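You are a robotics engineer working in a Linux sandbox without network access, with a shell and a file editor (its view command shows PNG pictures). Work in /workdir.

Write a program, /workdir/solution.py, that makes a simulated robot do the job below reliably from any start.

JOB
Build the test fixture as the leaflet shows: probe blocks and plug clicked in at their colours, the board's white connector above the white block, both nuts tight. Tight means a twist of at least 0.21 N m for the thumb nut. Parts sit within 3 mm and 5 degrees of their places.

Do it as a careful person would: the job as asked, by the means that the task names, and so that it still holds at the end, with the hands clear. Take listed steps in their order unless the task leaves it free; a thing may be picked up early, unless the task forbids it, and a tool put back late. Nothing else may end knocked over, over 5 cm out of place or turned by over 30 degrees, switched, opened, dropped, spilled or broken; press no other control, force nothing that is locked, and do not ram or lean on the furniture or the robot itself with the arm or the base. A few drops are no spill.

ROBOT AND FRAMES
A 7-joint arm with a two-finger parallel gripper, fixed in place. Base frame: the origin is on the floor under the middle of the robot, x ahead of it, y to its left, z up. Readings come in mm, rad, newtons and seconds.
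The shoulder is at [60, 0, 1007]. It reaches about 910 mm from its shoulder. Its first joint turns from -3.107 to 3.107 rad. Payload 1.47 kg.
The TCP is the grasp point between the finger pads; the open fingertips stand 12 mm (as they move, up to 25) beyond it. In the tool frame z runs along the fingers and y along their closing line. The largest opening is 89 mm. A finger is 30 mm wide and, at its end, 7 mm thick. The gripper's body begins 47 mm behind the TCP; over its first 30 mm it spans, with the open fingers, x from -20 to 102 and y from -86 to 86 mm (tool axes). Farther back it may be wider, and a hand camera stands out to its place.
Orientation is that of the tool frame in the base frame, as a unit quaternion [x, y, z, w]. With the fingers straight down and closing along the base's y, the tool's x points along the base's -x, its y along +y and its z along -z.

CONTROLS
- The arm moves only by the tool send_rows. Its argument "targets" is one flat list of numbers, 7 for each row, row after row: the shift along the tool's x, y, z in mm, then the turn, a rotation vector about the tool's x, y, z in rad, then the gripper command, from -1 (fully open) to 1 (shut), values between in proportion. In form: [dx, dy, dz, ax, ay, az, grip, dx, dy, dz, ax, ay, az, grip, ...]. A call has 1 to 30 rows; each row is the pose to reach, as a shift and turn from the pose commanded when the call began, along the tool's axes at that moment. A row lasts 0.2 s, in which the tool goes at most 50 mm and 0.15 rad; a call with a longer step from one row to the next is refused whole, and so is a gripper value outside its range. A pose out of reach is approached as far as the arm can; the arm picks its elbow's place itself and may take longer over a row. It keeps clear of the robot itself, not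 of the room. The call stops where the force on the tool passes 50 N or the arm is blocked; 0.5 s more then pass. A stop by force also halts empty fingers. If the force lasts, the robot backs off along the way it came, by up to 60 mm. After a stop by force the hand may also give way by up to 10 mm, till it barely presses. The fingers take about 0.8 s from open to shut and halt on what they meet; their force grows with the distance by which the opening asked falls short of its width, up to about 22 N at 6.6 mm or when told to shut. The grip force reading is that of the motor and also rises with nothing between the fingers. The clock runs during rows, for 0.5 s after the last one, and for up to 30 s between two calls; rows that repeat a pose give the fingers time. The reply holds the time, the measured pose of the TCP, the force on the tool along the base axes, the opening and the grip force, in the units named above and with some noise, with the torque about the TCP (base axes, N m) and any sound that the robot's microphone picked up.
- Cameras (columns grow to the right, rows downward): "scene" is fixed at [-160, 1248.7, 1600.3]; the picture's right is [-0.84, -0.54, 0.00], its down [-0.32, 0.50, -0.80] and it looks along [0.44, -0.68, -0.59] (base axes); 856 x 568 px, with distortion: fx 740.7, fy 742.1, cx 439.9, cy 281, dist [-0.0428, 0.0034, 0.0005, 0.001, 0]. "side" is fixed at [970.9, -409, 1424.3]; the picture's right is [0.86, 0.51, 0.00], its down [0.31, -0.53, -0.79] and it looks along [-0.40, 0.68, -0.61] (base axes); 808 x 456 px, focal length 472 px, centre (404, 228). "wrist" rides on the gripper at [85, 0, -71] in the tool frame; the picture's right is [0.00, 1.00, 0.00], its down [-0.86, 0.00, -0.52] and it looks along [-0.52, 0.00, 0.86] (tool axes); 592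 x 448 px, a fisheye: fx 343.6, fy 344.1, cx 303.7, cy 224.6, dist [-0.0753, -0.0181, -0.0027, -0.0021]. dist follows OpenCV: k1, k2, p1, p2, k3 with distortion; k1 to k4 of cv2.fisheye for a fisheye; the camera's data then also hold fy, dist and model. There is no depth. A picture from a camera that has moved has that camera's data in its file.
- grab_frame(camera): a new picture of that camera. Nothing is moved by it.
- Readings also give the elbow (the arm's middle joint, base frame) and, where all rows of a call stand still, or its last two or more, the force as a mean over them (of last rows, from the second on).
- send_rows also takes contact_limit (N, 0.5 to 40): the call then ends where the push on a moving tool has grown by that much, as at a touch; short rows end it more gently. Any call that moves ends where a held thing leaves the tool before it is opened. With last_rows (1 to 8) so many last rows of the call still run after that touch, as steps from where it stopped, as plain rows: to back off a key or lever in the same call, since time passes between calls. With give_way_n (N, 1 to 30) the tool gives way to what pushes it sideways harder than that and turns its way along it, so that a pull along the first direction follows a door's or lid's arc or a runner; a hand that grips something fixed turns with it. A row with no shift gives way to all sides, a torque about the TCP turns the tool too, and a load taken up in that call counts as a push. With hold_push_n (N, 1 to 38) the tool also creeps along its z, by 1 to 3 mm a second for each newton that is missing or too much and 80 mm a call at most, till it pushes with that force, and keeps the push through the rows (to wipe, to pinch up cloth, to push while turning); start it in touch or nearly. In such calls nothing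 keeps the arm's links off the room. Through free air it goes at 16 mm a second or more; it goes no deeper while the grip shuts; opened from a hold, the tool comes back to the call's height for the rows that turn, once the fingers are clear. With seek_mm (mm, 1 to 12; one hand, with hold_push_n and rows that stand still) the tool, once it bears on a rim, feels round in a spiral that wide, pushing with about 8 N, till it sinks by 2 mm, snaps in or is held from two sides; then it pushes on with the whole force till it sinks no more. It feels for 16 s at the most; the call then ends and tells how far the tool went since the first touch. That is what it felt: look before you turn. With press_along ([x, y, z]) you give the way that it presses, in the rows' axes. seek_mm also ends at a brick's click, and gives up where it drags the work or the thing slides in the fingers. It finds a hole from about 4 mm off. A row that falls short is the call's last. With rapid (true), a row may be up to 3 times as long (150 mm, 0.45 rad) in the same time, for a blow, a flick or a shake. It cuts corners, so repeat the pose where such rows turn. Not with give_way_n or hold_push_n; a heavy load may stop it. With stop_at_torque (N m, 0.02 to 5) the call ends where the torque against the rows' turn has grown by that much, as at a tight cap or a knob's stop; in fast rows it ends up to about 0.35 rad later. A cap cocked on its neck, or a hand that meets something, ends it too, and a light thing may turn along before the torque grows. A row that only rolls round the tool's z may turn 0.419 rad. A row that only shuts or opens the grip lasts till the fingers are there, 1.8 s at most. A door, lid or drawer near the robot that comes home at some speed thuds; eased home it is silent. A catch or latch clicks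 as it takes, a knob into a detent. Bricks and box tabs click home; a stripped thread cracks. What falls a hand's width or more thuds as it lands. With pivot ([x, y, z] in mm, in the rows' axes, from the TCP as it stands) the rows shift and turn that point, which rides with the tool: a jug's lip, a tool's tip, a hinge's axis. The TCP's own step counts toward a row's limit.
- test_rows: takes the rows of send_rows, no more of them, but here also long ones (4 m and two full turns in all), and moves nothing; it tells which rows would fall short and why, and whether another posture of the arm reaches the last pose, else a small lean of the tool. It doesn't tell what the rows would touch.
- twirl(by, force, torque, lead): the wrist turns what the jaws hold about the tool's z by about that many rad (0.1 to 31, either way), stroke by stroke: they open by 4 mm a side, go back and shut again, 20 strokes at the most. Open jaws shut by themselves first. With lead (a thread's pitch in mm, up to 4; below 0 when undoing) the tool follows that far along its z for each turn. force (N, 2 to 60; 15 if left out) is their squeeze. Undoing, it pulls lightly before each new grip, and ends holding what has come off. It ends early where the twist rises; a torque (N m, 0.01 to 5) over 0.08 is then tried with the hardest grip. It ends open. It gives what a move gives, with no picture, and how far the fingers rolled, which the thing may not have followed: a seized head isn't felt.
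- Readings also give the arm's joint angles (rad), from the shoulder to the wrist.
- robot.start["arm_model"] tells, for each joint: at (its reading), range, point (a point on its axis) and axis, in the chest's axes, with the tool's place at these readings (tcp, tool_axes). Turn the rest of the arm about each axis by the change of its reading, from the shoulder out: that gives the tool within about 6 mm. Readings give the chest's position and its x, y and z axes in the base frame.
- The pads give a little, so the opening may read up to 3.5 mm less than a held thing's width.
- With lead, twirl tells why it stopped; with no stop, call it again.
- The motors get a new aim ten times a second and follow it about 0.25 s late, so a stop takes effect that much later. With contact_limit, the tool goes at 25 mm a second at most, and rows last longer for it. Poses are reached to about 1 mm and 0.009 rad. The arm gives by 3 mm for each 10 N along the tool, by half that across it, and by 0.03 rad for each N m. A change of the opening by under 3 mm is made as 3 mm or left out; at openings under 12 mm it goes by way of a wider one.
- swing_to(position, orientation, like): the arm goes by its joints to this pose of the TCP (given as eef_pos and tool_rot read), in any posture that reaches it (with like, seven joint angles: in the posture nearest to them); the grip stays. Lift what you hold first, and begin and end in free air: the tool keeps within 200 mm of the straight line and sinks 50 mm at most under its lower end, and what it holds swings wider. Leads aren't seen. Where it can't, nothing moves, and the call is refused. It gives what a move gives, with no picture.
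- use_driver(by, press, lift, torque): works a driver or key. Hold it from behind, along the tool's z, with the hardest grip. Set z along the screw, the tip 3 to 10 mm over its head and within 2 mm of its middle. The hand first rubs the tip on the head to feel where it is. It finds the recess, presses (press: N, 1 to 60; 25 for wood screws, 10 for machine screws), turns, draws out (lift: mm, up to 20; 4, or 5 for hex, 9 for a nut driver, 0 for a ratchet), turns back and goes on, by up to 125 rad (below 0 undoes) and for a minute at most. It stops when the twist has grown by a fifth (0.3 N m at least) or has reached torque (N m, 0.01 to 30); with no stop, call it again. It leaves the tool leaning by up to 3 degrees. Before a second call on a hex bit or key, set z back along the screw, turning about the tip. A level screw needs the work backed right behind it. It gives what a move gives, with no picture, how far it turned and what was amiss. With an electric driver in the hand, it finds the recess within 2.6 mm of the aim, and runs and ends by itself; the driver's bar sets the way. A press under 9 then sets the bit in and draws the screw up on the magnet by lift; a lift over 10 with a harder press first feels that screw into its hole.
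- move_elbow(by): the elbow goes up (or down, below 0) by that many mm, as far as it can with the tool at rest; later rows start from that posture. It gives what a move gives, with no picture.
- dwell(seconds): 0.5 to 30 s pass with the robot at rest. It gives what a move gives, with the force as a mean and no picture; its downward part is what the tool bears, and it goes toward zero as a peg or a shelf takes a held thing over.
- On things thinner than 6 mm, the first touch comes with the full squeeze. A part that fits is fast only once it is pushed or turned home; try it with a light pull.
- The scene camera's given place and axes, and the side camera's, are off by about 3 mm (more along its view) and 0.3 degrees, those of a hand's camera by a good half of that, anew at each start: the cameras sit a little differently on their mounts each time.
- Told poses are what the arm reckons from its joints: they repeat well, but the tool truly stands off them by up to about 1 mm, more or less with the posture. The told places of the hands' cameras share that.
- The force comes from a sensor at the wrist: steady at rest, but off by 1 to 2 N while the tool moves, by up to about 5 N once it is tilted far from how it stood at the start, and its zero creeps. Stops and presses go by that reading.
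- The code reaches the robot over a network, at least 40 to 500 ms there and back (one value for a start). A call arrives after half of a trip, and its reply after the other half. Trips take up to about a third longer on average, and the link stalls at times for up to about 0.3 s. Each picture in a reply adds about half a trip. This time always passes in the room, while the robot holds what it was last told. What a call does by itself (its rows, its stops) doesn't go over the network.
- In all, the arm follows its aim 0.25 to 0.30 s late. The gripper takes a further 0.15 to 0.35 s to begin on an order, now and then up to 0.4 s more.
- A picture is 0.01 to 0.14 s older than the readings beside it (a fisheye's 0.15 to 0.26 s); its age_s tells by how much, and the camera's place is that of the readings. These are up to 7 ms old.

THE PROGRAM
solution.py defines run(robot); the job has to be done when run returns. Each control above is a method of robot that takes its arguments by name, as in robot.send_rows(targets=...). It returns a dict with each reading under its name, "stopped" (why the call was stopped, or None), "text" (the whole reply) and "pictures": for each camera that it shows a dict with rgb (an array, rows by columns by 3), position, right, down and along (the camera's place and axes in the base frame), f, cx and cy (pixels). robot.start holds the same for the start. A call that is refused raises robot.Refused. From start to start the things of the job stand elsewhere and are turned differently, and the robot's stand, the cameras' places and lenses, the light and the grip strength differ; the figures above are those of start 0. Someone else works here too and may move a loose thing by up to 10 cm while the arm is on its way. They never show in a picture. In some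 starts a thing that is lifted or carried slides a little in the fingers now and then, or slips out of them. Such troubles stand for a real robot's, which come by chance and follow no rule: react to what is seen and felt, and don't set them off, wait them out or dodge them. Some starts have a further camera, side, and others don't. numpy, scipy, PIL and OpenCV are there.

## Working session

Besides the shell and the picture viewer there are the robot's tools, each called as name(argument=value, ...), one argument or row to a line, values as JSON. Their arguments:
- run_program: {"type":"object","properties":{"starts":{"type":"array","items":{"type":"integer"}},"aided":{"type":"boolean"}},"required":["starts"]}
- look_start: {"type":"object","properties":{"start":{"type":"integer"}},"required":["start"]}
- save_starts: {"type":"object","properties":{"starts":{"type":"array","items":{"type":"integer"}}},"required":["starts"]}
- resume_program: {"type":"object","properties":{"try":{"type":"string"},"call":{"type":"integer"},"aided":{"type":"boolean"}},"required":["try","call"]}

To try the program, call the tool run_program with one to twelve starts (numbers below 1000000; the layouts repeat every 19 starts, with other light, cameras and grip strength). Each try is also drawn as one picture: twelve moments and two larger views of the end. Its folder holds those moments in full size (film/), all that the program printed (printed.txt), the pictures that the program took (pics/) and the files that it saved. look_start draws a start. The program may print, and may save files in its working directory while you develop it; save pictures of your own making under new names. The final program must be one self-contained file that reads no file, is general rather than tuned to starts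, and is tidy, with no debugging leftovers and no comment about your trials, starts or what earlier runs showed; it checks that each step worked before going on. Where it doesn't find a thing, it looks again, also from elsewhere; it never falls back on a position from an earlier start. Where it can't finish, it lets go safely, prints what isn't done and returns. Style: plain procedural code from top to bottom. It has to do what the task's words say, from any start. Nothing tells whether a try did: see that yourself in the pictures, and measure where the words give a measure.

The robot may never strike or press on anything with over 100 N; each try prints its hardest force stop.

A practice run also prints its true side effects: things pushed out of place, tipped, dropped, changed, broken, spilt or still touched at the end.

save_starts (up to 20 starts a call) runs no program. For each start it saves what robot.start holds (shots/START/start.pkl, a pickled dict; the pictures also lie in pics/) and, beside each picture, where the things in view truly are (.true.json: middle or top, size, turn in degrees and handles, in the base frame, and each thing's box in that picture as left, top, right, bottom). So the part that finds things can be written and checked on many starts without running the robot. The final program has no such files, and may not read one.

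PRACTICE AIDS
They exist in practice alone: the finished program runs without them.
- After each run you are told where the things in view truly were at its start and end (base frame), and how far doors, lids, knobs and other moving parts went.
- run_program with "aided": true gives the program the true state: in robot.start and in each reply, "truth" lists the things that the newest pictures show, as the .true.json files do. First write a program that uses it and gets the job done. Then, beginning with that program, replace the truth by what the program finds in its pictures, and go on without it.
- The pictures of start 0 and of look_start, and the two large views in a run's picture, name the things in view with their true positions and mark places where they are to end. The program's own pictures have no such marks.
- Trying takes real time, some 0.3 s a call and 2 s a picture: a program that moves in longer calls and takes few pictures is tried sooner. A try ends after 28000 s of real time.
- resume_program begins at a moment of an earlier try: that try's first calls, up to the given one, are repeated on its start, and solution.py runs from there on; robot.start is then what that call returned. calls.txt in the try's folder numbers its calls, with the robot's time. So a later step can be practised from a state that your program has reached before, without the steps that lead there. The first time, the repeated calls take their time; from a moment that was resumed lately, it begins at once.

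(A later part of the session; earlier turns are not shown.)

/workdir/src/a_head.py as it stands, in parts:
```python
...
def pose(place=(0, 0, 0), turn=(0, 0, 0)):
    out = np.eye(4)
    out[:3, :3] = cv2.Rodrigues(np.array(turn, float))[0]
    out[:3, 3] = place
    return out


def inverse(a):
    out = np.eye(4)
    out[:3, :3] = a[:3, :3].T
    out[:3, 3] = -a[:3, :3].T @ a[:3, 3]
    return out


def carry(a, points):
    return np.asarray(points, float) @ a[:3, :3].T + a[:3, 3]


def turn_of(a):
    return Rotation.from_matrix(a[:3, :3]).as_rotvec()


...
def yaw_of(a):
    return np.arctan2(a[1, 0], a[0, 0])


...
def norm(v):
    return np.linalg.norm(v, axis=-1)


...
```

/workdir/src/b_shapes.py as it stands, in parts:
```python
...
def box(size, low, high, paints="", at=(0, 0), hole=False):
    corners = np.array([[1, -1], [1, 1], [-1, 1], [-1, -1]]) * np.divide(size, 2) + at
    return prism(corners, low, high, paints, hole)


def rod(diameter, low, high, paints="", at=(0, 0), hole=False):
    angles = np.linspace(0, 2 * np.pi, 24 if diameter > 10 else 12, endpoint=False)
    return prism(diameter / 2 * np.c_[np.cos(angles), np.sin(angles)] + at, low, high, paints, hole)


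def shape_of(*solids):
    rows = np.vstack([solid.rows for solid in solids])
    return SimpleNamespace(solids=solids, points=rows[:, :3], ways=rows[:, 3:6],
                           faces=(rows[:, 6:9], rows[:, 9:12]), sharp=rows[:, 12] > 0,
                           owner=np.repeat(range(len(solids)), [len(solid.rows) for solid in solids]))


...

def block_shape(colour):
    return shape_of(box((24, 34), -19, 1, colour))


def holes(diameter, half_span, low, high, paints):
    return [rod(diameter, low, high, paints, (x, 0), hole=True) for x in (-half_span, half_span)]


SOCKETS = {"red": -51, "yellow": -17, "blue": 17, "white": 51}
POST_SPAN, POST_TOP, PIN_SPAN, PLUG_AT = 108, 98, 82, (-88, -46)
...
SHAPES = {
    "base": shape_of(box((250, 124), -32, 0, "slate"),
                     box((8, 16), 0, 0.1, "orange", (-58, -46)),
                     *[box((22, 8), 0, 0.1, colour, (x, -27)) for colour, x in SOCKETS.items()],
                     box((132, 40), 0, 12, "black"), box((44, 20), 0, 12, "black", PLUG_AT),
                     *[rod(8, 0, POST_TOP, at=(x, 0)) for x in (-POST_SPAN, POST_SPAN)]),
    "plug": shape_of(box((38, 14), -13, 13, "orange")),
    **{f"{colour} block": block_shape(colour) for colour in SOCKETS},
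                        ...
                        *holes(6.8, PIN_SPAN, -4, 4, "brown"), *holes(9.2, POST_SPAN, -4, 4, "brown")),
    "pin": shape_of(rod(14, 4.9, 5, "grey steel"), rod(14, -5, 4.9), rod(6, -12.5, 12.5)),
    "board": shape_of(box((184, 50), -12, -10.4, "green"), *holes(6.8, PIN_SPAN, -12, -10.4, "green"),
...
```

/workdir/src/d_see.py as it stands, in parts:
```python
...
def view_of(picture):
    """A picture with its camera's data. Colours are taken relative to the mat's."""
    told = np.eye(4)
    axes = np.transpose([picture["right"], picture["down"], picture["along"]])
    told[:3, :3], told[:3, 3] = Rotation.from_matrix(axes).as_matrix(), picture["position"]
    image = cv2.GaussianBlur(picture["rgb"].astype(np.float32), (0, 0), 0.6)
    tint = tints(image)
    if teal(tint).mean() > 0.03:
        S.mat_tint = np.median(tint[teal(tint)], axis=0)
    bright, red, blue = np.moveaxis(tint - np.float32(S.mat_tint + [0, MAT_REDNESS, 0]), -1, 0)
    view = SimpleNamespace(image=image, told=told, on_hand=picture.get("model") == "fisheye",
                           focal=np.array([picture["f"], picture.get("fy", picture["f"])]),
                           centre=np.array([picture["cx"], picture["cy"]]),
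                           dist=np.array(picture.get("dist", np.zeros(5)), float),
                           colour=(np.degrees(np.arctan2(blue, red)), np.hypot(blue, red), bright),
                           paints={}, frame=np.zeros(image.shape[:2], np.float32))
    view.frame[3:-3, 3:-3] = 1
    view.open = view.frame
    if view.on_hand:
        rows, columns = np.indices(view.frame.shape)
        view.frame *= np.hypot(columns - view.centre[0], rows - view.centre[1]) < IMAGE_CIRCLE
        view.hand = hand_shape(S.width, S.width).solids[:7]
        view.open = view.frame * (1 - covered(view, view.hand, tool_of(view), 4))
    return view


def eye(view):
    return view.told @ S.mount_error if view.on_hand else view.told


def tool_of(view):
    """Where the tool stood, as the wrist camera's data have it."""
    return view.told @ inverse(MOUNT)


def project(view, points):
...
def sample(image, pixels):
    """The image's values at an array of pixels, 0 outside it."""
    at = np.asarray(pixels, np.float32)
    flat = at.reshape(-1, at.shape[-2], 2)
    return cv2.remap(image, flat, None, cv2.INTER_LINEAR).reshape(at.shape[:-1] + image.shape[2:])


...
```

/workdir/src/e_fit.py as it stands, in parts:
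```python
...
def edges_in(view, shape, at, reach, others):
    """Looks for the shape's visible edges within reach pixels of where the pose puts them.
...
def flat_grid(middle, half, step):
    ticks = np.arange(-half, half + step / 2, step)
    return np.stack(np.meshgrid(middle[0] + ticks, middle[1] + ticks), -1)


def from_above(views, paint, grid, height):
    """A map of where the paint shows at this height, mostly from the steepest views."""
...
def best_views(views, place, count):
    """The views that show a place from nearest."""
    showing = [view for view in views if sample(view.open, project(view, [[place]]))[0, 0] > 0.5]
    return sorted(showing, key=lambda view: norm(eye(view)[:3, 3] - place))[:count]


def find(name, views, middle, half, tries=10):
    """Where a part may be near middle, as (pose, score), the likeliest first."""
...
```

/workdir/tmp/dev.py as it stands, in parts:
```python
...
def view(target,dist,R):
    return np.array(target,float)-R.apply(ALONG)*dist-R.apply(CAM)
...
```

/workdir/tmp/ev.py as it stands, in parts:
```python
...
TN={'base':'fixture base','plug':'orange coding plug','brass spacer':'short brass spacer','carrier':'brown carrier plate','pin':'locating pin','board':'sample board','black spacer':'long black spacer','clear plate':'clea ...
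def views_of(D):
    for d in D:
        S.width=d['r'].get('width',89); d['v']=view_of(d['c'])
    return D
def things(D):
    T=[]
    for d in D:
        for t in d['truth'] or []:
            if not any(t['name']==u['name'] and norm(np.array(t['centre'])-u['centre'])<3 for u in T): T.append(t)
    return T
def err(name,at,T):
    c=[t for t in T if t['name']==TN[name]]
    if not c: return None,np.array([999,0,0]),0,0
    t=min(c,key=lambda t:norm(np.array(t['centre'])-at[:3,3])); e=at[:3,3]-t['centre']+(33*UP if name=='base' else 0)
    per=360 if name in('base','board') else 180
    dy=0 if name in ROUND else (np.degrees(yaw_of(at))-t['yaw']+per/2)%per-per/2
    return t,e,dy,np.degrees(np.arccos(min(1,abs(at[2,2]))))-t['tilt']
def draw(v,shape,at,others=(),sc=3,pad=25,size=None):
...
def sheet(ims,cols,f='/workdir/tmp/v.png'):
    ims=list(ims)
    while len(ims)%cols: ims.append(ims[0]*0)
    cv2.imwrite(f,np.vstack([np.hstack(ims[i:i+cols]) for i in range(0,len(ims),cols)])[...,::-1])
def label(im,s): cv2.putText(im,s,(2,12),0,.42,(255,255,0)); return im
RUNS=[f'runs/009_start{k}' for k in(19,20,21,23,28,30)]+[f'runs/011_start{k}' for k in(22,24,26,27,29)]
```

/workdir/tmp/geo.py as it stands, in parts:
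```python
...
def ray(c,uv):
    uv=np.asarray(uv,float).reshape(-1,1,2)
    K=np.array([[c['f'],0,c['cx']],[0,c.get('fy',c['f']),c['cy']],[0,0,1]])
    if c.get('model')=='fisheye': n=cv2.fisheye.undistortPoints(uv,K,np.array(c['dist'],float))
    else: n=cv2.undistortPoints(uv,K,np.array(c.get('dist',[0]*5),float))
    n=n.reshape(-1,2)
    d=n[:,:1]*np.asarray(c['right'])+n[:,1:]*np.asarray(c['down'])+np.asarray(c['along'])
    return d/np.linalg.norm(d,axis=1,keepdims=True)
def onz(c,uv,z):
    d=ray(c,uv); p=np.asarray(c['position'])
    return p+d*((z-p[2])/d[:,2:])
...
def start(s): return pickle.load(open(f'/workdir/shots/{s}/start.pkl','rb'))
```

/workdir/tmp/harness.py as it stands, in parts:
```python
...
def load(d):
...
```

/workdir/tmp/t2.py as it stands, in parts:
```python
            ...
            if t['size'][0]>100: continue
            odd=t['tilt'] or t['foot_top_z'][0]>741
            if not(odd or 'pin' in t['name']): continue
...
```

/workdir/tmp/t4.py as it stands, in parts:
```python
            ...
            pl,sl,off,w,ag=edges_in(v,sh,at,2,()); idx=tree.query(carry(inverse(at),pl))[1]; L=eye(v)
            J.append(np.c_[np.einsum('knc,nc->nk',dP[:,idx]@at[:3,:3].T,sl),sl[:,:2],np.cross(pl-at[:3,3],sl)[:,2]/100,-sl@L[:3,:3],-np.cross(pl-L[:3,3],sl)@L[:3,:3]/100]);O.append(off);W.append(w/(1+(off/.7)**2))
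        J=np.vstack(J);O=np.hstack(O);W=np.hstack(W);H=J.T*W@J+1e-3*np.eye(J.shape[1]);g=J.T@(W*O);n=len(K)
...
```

```bash
cd /workdir; python3 - <<'EOF'
s=open('/workdir/src/b_shapes.py').read()
a=s.index('    "base": shape_of('); b=s.index('    "plug": shape_of(')
s=s[:a]+'''    "base": shape_of(box((249, 123.2), -32, -2, "slate"),
                     box((8.3, 16.3), -0.1, 0, "orange", (-58, -46)),
                     *[box((22.2, 8.2), -0.1, 0, colour, (x, -27)) for colour, x in SOCKETS.items()],
                     box((130.1, 39), 0, 8.3, "black"), box((43.3, 19.2), 0, 9.3, "black", PLUG_AT),
                     *[rod(8, 0, POST_TOP - 1, at=(x, 0)) for x in (-POST_SPAN, POST_SPAN)]),
'''+s[b:]
open('/workdir/src/b_shapes.py','w').write(s)
EOF
cat > tmp/t3.py <<'EOF'
exec(open('/workdir/tmp/ev.py').read())
CAL=pickle.load(open('tmp/cal.pkl','rb')); tot={0:[],1:[]}
for r in RUNS:
    D=views_of([d for d in load(r) if d['tag'] in('base','survey')]); T=things(D); B=[d['v'] for d in D if d['tag']=='base'];V=[d['v'] for d in D if d['tag']=='survey']
    for mode in(0,1):
        if mode:
            for d in D: d['v'].told[:3,3]+=d['r']['eef_pos']-tool_of(d['v'])[:3,3]
        S.mount_error=np.eye(4); at=CAL[r][1]; at=pose([*at[:2,3],772],(0,0,yaw_of(at)))
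        at,sc=fit(SHAPES['base'],at,B+best_views(V,at[:3,3],3),(10,10,.03,2e-4,2e-4,.1),(8,5,3,3,2,2,2),mount=True)
        t,e,dy,dt=err('base',at,T); pv=[]
        for v in B:
            a2,s2=fit(SHAPES['base'],at,[v],(5,5,.01,1e-4,1e-4,.05),(3,2,2)); s,tn=gap(at,a2); pv.append([s[0],s[1],tn[2]*1000])
        tot[mode]+=pv; print(r[-2:],mode,f'{sc:.2f}',e,f'{dy:.2f} {dt:.2f}',S.mount_error[:3,3],turn_of(S.mount_error)*1000,np.std(pv,0))
for m in tot: print(m,np.std(tot[m],0))
EOF
python3 tmp/t3.py
```

```text
19 0 0.87 [ 1.04  0.92 -0.  ] -0.52 0.00 [ 0.44  0.74 -1.23] [-2.29  4.97 -0.89] [0.05 0.09 0.76]
19 1 0.85 [ 0.26  0.26 -0.  ] -0.52 0.00 [ 0.75 -0.01 -1.18] [-4.67  3.63 -1.1 ] [0.16 0.21 0.62]
20 0 0.84 [-2.53  1.03 -0.01] 0.04 0.00 [-2.2   2.   -4.32] [ 4.36  9.26 -0.77] [0.43 0.49 1.91]
20 1 0.85 [-1.93  0.13 -0.  ] -0.06 0.00 [-1.64  1.47 -4.11] [2.72 7.08 0.83] [0.29 0.45 1.77]
21 0 0.88 [-0.17  0.97  0.01] -0.57 0.00 [-0.01  1.   -0.3 ] [-2.97  4.08  3.58] [0.08 0.07 1.67]
21 1 0.88 [ 0.7   0.28 -0.  ] -0.58 0.00 [0.24 0.88 0.17] [-3.18  3.24  3.51] [0.02 0.11 1.66]
23 0 0.85 [-0.08  1.28  0.  ] 0.09 0.00 [ 0.51 -0.38 -0.4 ] [-0.16  7.31  1.01] [0.15 0.2  0.9 ]
23 1 0.84 [-0.04  0.44  0.01] 0.08 0.00 [ 1.65 -0.59 -0.46] [-0.6   3.99  0.26] [0.19 0.35 0.87]
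28 0 0.88 [ 0.83 -0.74  0.  ] -0.02 0.00 [ 2.34  0.51 -1.24] [ 1.49  1.67 -3.17] [0.11 0.09 0.51]
28 1 0.87 [-0.01 -0.02 -0.01] -0.09 0.00 [ 1.61  0.5  -1.02] [ 1.53  3.07 -1.78] [0.17 0.12 0.59]
30 0 0.85 [ 0.03 -1.09 -0.01] -0.24 0.00 [ 0.64 -0.27 -1.45] [ -3.26   4.72 -10.03] [0.24 0.38 1.58]
30 1 0.86 [0.14 0.06 0.01] -0.19 0.00 [ 1.   -0.67 -1.64] [ -5.11   2.99 -10.67] [0.19 0.23 1.62]
22 0 0.86 [-0.59 -0.77 -0.01] -0.02 0.00 [-0.12  1.22 -0.29] [-0.53  1.47 -2.06] [0.08 0.1  0.33]
22 1 0.86 [-0.    0.25  0.  ] -0.01 0.00 [-0.73  1.27 -0.22] [-0.9   3.34 -2.26] [0.05 0.17 0.46]
24 0 0.88 [-1.05  0.23 -0.02] -0.09 0.01 [ 0.76  0.61 -0.51] [ 1.89  3.19 -0.41] [0.19 0.16 0.94]
24 1 0.86 [-0.12 -0.7   0.01] -0.03 0.00 [ 0.9   0.33 -0.56] [ 1.55  3.68 -1.04] [0.33 0.17 0.95]
26 0 0.86 [ 0.16  0.19 -0.01] -0.22 0.01 [ 0.95  2.01 -3.01] [3.26 1.91 1.09] [0.39 0.05 2.31]
26 1 0.86 [-0.34 -0.14 -0.01] -0.10 0.01 [ 0.7  2.1 -2.9] [ 3.61  3.77 -0.43] [0.38 0.18 2.29]
27 0 0.83 [1.39 1.26 0.  ] -0.04 0.00 [-0.94 -1.34  0.06] [-7.25  2.57  3.84] [0.29 0.47 1.69]
27 1 0.84 [1.1  0.16 0.02] -0.08 0.00 [-1.2  -1.98 -0.16] [-9.75  2.95  4.65] [0.27 0.37 1.64]
29 0 0.89 [ 0.15 -1.51  0.01] -0.01 0.00 [-1.35  1.1   1.95] [-0.78 -0.78  0.73] [0.12 0.17 0.27]
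29 1 0.87 [ 0.06 -0.31  0.01] -0.03 0.00 [-0.33  0.7   2.19] [-1.4  -3.68  0.64] [0.46 0.23 0.41]
0 [0.23 0.26 1.37]
1 [0.26 0.26 1.36]
```

```bash
cd /workdir
python3 - <<'EOF'
s=open('/workdir/src/d_see.py').read()
s=s.replace('''    if view.on_hand:
        rows, columns''','''    if view.on_hand:
        told[:3, 3] += S.tool[:3, 3] - tool_of(view)[:3, 3]
        rows, columns''')
open('/workdir/src/d_see.py','w').write(s)
s=open('/workdir/src/b_const.py').read().replace('-70.1','-71')
open('/workdir/src/b_const.py','w').write(s)
s=open('/workdir/tmp/ev.py').read()
s=s.replace("S.width=d['r'].get('width',89);","S.width=d['r'].get('width',89); S.tool=pose(d['r']['eef_pos'],Rotation.from_quat(d['r']['tool_rot']).as_rotvec());")
open('/workdir/tmp/ev.py','w').write(s)
EOF
cat > tmp/t6.py <<'EOF'
exec(open('/workdir/tmp/ev.py').read())
CAL=pickle.load(open('tmp/cal.pkl','rb')); NT={v:k for k,v in TN.items()}; RES={}; ims=[]; FITS=[]
for r in RUNS:
    D=views_of(load(r)); T=things(D); B=[d['v'] for d in D if d['tag']=='base'];V=[d['v'] for d in D if d['tag']=='survey']
    S.mount_error=np.eye(4); at=CAL[r][1]; at=pose([*at[:2,3],772],(0,0,yaw_of(at)))
    at,sc=fit(SHAPES['base'],at,B+best_views(V,at[:3,3],3),(10,10,.03,2e-4,2e-4,.1),(8,5,3,3,2,2,2),mount=True); CAL[r]=(S.mount_error,at)
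    L=[d for d in D if d['tag'].startswith('look')]; i=0
    while i+1<len(L):
        if L[i]['tag']!=L[i+1]['tag']: i+=1; continue
        name=NT[L[i]['tag'][5:]]; vs=[L[i]['v'],L[i+1]['v']]; Tn=things(L[i:i+2]); i+=2
        c=[t for t in Tn if t['name']==TN[name]]
        if not c: continue
        t0=min(c,key=lambda t:norm(np.array(t['centre'])-eye(vs[0])[:3,3])); F=find(name,vs,np.array(t0['centre'])+7,150)
        good=[(a,s) for a,s in F if norm(err(name,a,[t0])[1])<8]; bad=[s for a,s in F if norm(err(name,a,Tn)[1])>=8]
        if not good: print('MISS',r[-2:],name,t0['centre'],t0['tilt'],bad[:2]); 
        else:
            a,s=good[0]; t,e,dy,dt=err(name,a,[t0]); RES.setdefault(name,[]).append([*e,dy,dt,s,max(bad+[0])]); FITS.append((r,name,a,t0,[L[i-2]['file'],L[i-1]['file']]))
            if norm(e)>2.5 or abs(dt)>2 or s<.62 or s<max(bad+[0])+.1:
                print(r[-2:],name,e,f'{dy:.1f} {dt:.1f} tilt {t["tilt"]} sc {s:.2f} bad {max(bad+[0]):.2f}'); ims+=[label(draw(v,SHAPES[name],a,size=310,pad=14),r[-2:]+name) for v in vs]
for n,x in RES.items(): x=np.array(x); print(f'{n:13s}',len(x),'mean',x[:,:5].mean(0),'std',x[:,:5].std(0),'sc',np.array([x[:,5].min(),x[:,5].mean(),x[:,6].max()]))
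pickle.dump(CAL,open('tmp/cal.pkl','wb')); pickle.dump(FITS,open('tmp/fits.pkl','wb')); sheet(ims[:30],6)
EOF
python3 tmp/t6.py
```

```text
23 nut [ 1.27  0.52 -3.46] 0.0 0.0 tilt 0 sc 0.75 bad 0.63
28 nut [-0.41 -0.38 -2.65] 0.0 0.0 tilt 0 sc 0.77 bad 0.64
24 plug [-0.24  0.06  4.91] -0.1 0.1 tilt 0 sc 0.78 bad 0.50
29 nut [-0.21 -0.48 -2.83] 0.0 0.0 tilt 0 sc 0.77 bad 0.69
carrier       11 mean [-0.04 -0.16 -0.3  -0.04  0.46] std [0.62 0.51 0.35 0.22 0.23] sc [0.63 0.77 0.41]
board         11 mean [-0.08  0.19 -0.64  0.03  0.64] std [0.67 0.79 0.62 0.24 0.54] sc [0.67 0.69 0.34]
clear plate   11 mean [0.02 0.07 0.4  0.11 0.41] std [0.71 0.49 0.34 0.29 0.28] sc [0.85 0.94 0.59]
brass spacer  11 mean [-0.24 -0.18 -0.41  0.    0.04] std [0.55 0.54 0.95 0.   0.02] sc [0.74 0.89 0.63]
pin           11 mean [-0.15  0.21  0.03  0.    0.01] std [0.37 0.63 0.76 0.   0.  ] sc [0.64 0.9  0.65]
black spacer  12 mean [-0.15  0.04 -0.5   0.    0.1 ] std [0.43 0.69 0.75 0.   0.05] sc [0.84 0.94 0.6 ]
red block     7 mean [ 0.08 -0.26 -0.95 -0.05  0.07] std [0.44 0.69 1.06 0.37 0.02] sc [0.89 0.94 0.  ]
blue block    7 mean [-0.13  0.28 -0.91  0.03  0.07] std [0.41 0.75 0.62 0.23 0.01] sc [0.85 0.9  0.  ]
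plug          7 mean [ 0.1   0.27  1.25 -0.14  0.06] std [0.65 0.54 1.63 0.27 0.03] sc [0.73 0.86 0.5 ]
yellow block  4 mean [ 0.03 -0.12 -1.09 -0.09  0.06] std [0.34 0.28 0.69 0.24 0.02] sc [0.89 0.94 0.18]
white block   3 mean [ 0.12  0.04 -0.49 -0.26  0.08] std [0.11 0.22 0.48 0.41 0.01] sc [0.95 0.96 0.68]
nut           4 mean [ 0.19 -0.09 -2.74  0.    0.01] std [0.65 0.39 0.51 0.   0.  ] sc [0.75 0.77 0.69]
```

View /workdir/tmp/v.png

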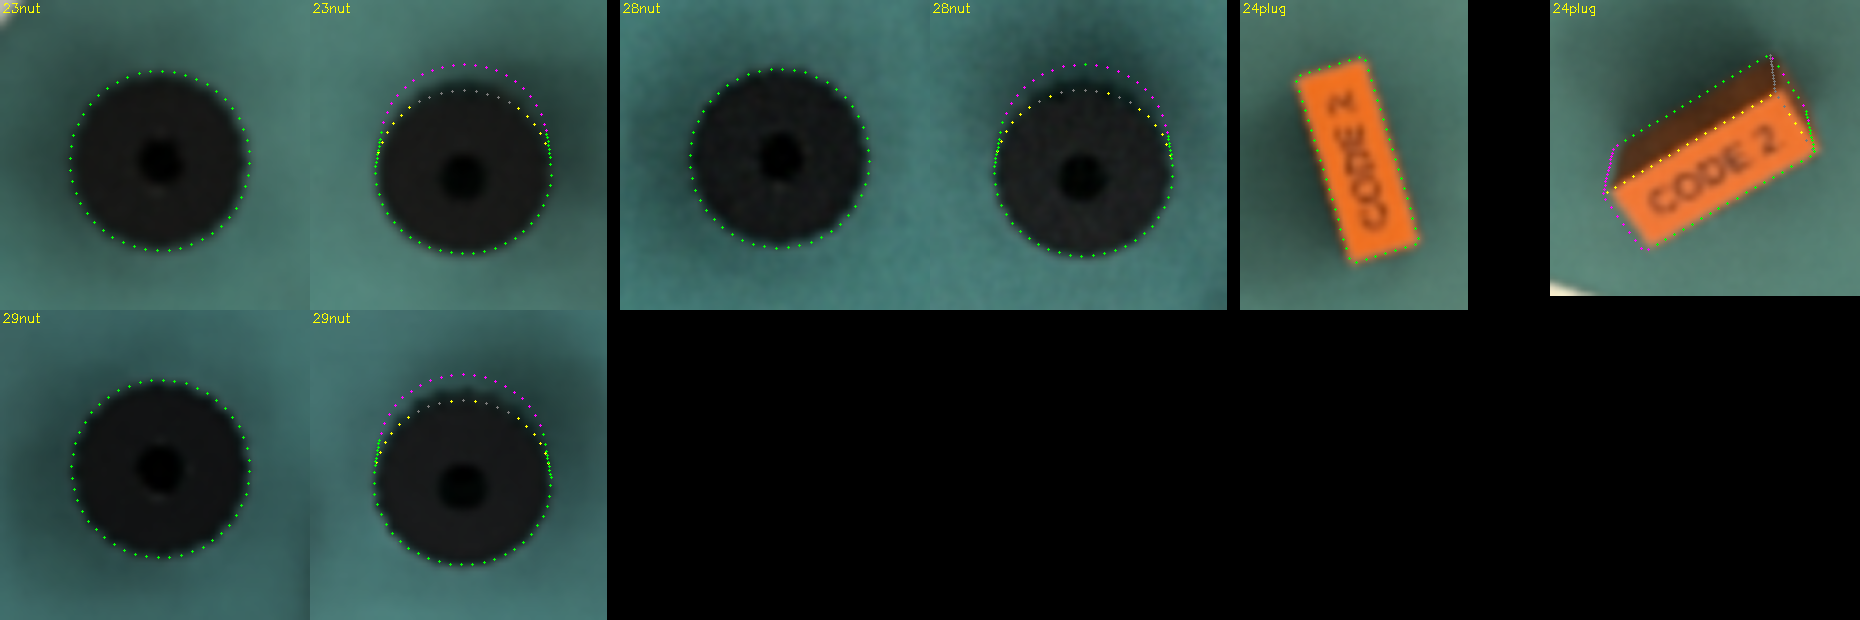

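```bash
cd /workdir; cat > tmp/t7.py <<'EOF'
exec(open('/workdir/tmp/ev.py').read())
CAL=pickle.load(open('tmp/cal.pkl','rb')); C={'nut':[],'plug':[],'white block':[]}
for r in RUNS:
    D=load(r)
    for d in D:
        for t in d['truth']:
            for n in C:
                if t['name']==TN[n]:
                    e=d['c']['position']-t['centre']; ang=np.degrees(np.arccos(e[2]/norm(e)))
                    if norm(e)<330 and ang>33: C[n].append((norm(e)-3*ang,r,d,t))
ims=[]
for n in C:
    k=0
    for _,r,d,t in sorted(C[n],key=lambda x:x[0]):
        views_of([d]); S.mount_error=CAL[r][0]; at=pose(t['centre'],(0,0,np.radians(t['yaw'])))
        if sample(d['v'].open,project(d['v'],carry(at,SHAPES[n].points))[None]).min()<.5: continue
        ims.append(draw(d['v'],SHAPES[n],at,size=300,pad=8)); k+=1
        if k==6: break
sheet(ims,6)
EOF
python3 tmp/t7.py
```

```text
(no output)
```

View /workdir/tmp/v.png

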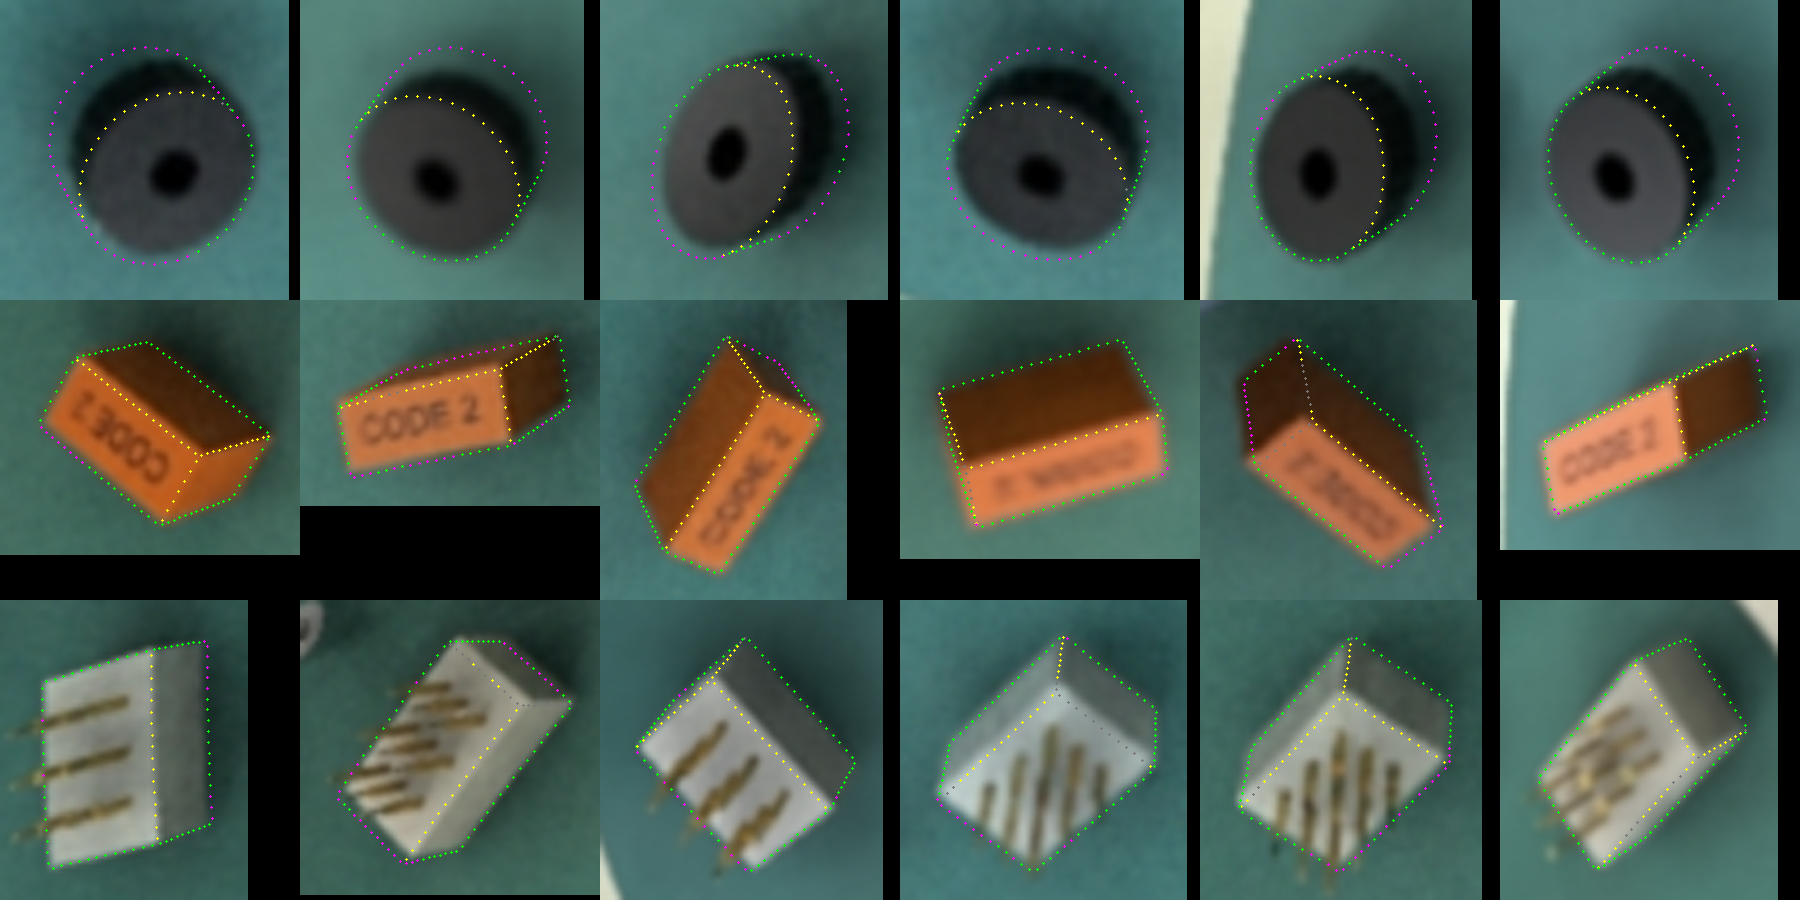

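```bash
cd /workdir; cat > tmp/t8.py <<'EOF'
exec(open('/workdir/tmp/ev.py').read())
from scipy.spatial import cKDTree
CAL=pickle.load(open('tmp/cal.pkl','rb'))
MK={'nut':(dict(d=30,lo=-2.1,h=7.5),lambda g:shape_of(rod(g.d,g.lo,8,'black'),rod(g.h,7.9,8,hole=True))),
'brass spacer':(dict(d=18,h=9.5),lambda g:shape_of(rod(g.d,-11,11,'brass'),rod(g.h,10.9,11,hole=True))),
'black spacer':(dict(d=18,h=9.5),lambda g:shape_of(rod(g.d,-20,20,'black'),rod(g.h,19.9,20,hole=True))),
'pin':(dict(d=14,t=5.1),lambda g:shape_of(rod(g.d,g.t-.1,g.t,"grey steel"),rod(g.d,-5,g.t-.1),rod(6,-12.5,12.5))),
'red block':(dict(x=24.1,y=34.1,t=.9),lambda g:shape_of(box((g.x,g.y),-19,g.t,'red'))),
'yellow block':(dict(x=24.1,y=34.1,t=.9),lambda g:shape_of(box((g.x,g.y),-19,g.t,'yellow'))),
'plug':(dict(x=38.1,y=14.1,t=12.9),lambda g:shape_of(box((g.x,g.y),-13,g.t,'orange'))),
'carrier':(dict(x=244.1,y=56.1,wx=138.1,wy=30.1,h1=6.8,h2=9.2),lambda g:shape_of(box((g.x,g.y),-4,4,"brown"),box((g.wx,g.wy),-4,4,"brown",hole=True),*holes(g.h1,82,-4,4,"brown"),*holes(g.h2,108,-4,4,"brown"))),
'board':(dict(x=184.1,y=50.1,h=6.8,tx=22.1,ty=20.1,tz=10.1,cx=8.1,cy=24.1,kx=10.1,ky=27.1,kz=-1.3,ka=65),lambda g:shape_of(box((g.x,g.y),-12,-10.4,"green"),*holes(g.h,82,-12,-10.4,"green"),box((g.tx,g.ty),-10.4,g.tz,"yellow"),box((g.cx,g.cy),-10.4,12),box((g.kx,g.ky),-10.4,g.kz,"bright",(g.ka,0)))),
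'clear plate':(dict(x=244.1,y=56.1,d=6,ax=58,ay=19,t=16.9),lambda g:shape_of(box((g.x,g.y),9,17,"clear"),*[rod(g.d,-17,g.t,at=(x,y)) for x in(-g.ax,g.ax) for y in(-g.ay,g.ay)]))}
I={n:[] for n in MK}
for r in RUNS:
    if r[-2:] in('20','26','27','30','24'): continue
    D=load(r); T=things(D)
    for n in MK:
        for t in T:
            if t['name']!=TN[n] or t['tilt']: continue
            ds=[d for d in D if any(u['centre']==t['centre'] for u in d['truth']) and norm(d['c']['position']-t['centre'])<340]
            if len(ds)>=2:
                ds=sorted(ds,key=lambda d:norm(d['c']['position']-t['centre']))[:4]; I[n].append([r,pose([*t['centre'][:2],np.mean(t['foot_top_z'])],(0,0,np.radians(t['yaw']))),ds])
for n,(p,f) in MK.items():
    mk=lambda p:f(SimpleNamespace(**p)); K=list(p); inst=[(r,a,[views_of([dict(d)])[0]['v'] for d in ds]) for r,a,ds in I[n][:10]]
    for it in range(3):
        sh=mk(p); dP=[]
        for k in K:
            for e in(1e-3,-1e-3):
                s2=mk({**p,k:p[k]+e})
                if len(s2.points)==len(sh.points): dP.append((s2.points-sh.points)/e); break
        dP=np.array(dP); tree=cKDTree(sh.points); A=np.eye(len(K))*.5; b=np.zeros(len(K)); scs=[]
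        for r,at,vs in inst:
            S.mount_error=CAL[r][0]; at,sc=fit(sh,at,vs,(3,3,.02,1e-4,1e-4,.03),(3,2,2)); J=[];O=[];W=[]; scs.append(sc)
            for v in vs:
                pl,sl,off,w,ag=edges_in(v,sh,at,2,())
                if len(pl)<5: continue
                idx=tree.query(carry(inverse(at),pl))[1]
                J=np.c_[np.einsum('knc,nc->nk',dP[:,idx]@at[:3,:3].T,sl),sl[:,:2],np.cross(pl-at[:3,3],sl)[:,2]/100];W=w/(1+(off/.7)**2);H=J.T*W@J+np.diag([0]*len(K)+[5,5,5]);g=J.T@(W*off);m=len(K)
                X=H[:m,m:]@np.linalg.inv(H[m:,m:]); A+=H[:m,:m]-X@H[m:,:m]; b+=g[:m]-X@g[m:]
        for k,x in zip(K,np.linalg.solve(A,b)): p[k]+=1.2*x
    print(n,len(inst),{k:round(float(v),2) for k,v in p.items()},np.mean(scs).round(2))
EOF
python3 tmp/t8.py
```

```text
nut 6 {'d': 29.03, 'lo': -1.33, 'h': 8.01} 0.93
brass spacer 10 {'d': 17.79, 'h': 9.27} 0.89
black spacer 10 {'d': 17.47, 'h': 9.82} 0.92
pin 10 {'d': 13.66, 't': 5.15} 0.86
red block 6 {'x': 24.33, 'y': 34.27, 't': -1.82} 0.91
yellow block 6 {'x': 24.34, 'y': 34.36, 't': -1.36} 0.88
plug 6 {'x': 38.2, 'y': 14.35, 't': 12.18} 0.82
carrier 6 {'x': 243.64, 'y': 55.75, 'wx': 137.77, 'wy': 30.22, 'h1': 6.28, 'h2': 9.12} 0.76
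board 2 {'x': 183.45, 'y': 48.9, 'h': 6.84, 'tx': 22.24, 'ty': 18.22, 'tz': 9.0, 'cx': 8.65, 'cy': 23.65, 'kx': 9.57, 'ky': 26.93, 'kz': -0.37, 'ka': 66.12} 0.75
clear plate 6 {'x': 244.24, 'y': 55.86, 'd': 6.11, 'ax': 58.1, 'ay': 19.01, 't': 17.19} 0.93
```

```bash
cd /workdir; python3 - <<'EOF'
s=open('/workdir/src/b_shapes.py').read()
a=s.index('    "plug": shape_of('); b=s.index('RESTS =')
s=s[:a]+'''    "plug": shape_of(box((38.2, 14.3), -13, 12.5, "orange")),
    **{f"{colour} block": shape_of(box((24.3, 34.3), -19, -1.5, colour)) for colour in SOCKETS},
    "brass spacer": shape_of(rod(17.8, -11, 11, "brass"), rod(9.3, 10.9, 11, hole=True)),
    "carrier": shape_of(box((243.7, 55.8), -4, 4, "brown"), box((137.8, 30.2), -4, 4, "brown", hole=True),
                        *holes(6.4, PIN_SPAN, -4, 4, "brown"), *holes(9.1, POST_SPAN, -4, 4, "brown")),
    "pin": shape_of(rod(13.7, 4.9, 5, "grey steel"), rod(13.7, -5, 4.9), rod(6, -12.5, 12.5)),
    "board": shape_of(box((183.5, 49.3), -12, -10.4, "green"), *holes(6.8, PIN_SPAN, -12, -10.4, "green"),
                      box((22.2, 18.4), -10.4, 9.5, "yellow"), box((8.5, 23.7), -10.4, 12),
                      box((9.6, 27), -10.4, -0.4, "bright", (66, 0))),
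    "black spacer": shape_of(rod(17.6, -20, 20, "black"), rod(9.7, 19.9, 20, hole=True)),
    "clear plate": shape_of(box((244.2, 55.9), 9, 17, "clear"),
                            *[rod(6.1, -17, 17, at=(x, y)) for x in (-58, 58) for y in (-19, 19)]),
    "nut": shape_of(rod(29.1, -1.4, 8, "black"), rod(8, 7.9, 8, hole=True), rod(16, -8, -1.4)),
}
'''+s[b:]
s=s.replace('''def block_shape(colour):
    return shape_of(box((24, 34), -19, 1, colour))


''','')
open('/workdir/src/b_shapes.py','w').write(s)
EOF
cat > tmp/t9.py <<'EOF'
import sys; sys.path.insert(0,'/workdir/tmp')
from geo import *
np.set_printoptions(precision=1,suppress=True)
c=start(6)['pictures']['scene']
bl,br,back=onz(c,[(511,246),(626,401),(711,365)],740); ex=(br-bl)/np.linalg.norm(br-bl); ey=np.cross([0,0,1],ex); print(bl,br,np.linalg.norm(br-bl),np.degrees(np.arctan2(ex[1],ex[0])),(back-br)@ex,(back-br)@ey)
for uv,b in(((590,126),bl),((739,271),br)):
    d=ray(c,uv)[0];p=np.array(c['position']); X=p+d*((b-p)@ex/(d@ex)); print(X,(X-b)@ey)
print(np.array([792,-152,0])@np.c_[ex,ey]-((bl+br)/2)@np.c_[ex,ey])
EOF
python3 tmp/t9.py; cat > tmp/t10.py <<'EOF'
exec(open('/workdir/tmp/ev.py').read())
CAL=pickle.load(open('tmp/cal.pkl','rb')); ims=[]
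for r in RUNS[:6]:
    D=views_of([d for d in load(r) if d['tag']=='survey']); V=[d['v'] for d in D]; S.mount_error=CAL[r][0]
    g=flat_grid((300,0),900,3.); m=from_above(V,'mat',g,740); w=from_above(V,'white',g,740)
    im=(np.dstack([w,np.maximum(m*.6,w),np.maximum(m*.6,w)])*255).astype(np.uint8)
    for v in V: cv2.circle(im,tuple(((eye(v)[:2,3]-g[0,0])/3).astype(int)),3,(255,0,0),-1)
    cv2.circle(im,tuple(((np.array([60,0])-g[0,0])/3).astype(int)),6,(255,255,0),-1); ims.append(im[::-1])
sheet(ims,3)
EOF
python3 tmp/t10.py
```

```text
[656.6  41.3 740. ] [ 734.5 -376.   740. ] 424.5034798401903 -79.42390412658095 -1.3454220106121673 185.30228129916838
[803.7  68.7 997.4] 149.6422497003481
[ 881.5 -348.6  999.9] 149.46000274711332
[ 2.6 97.6]
```

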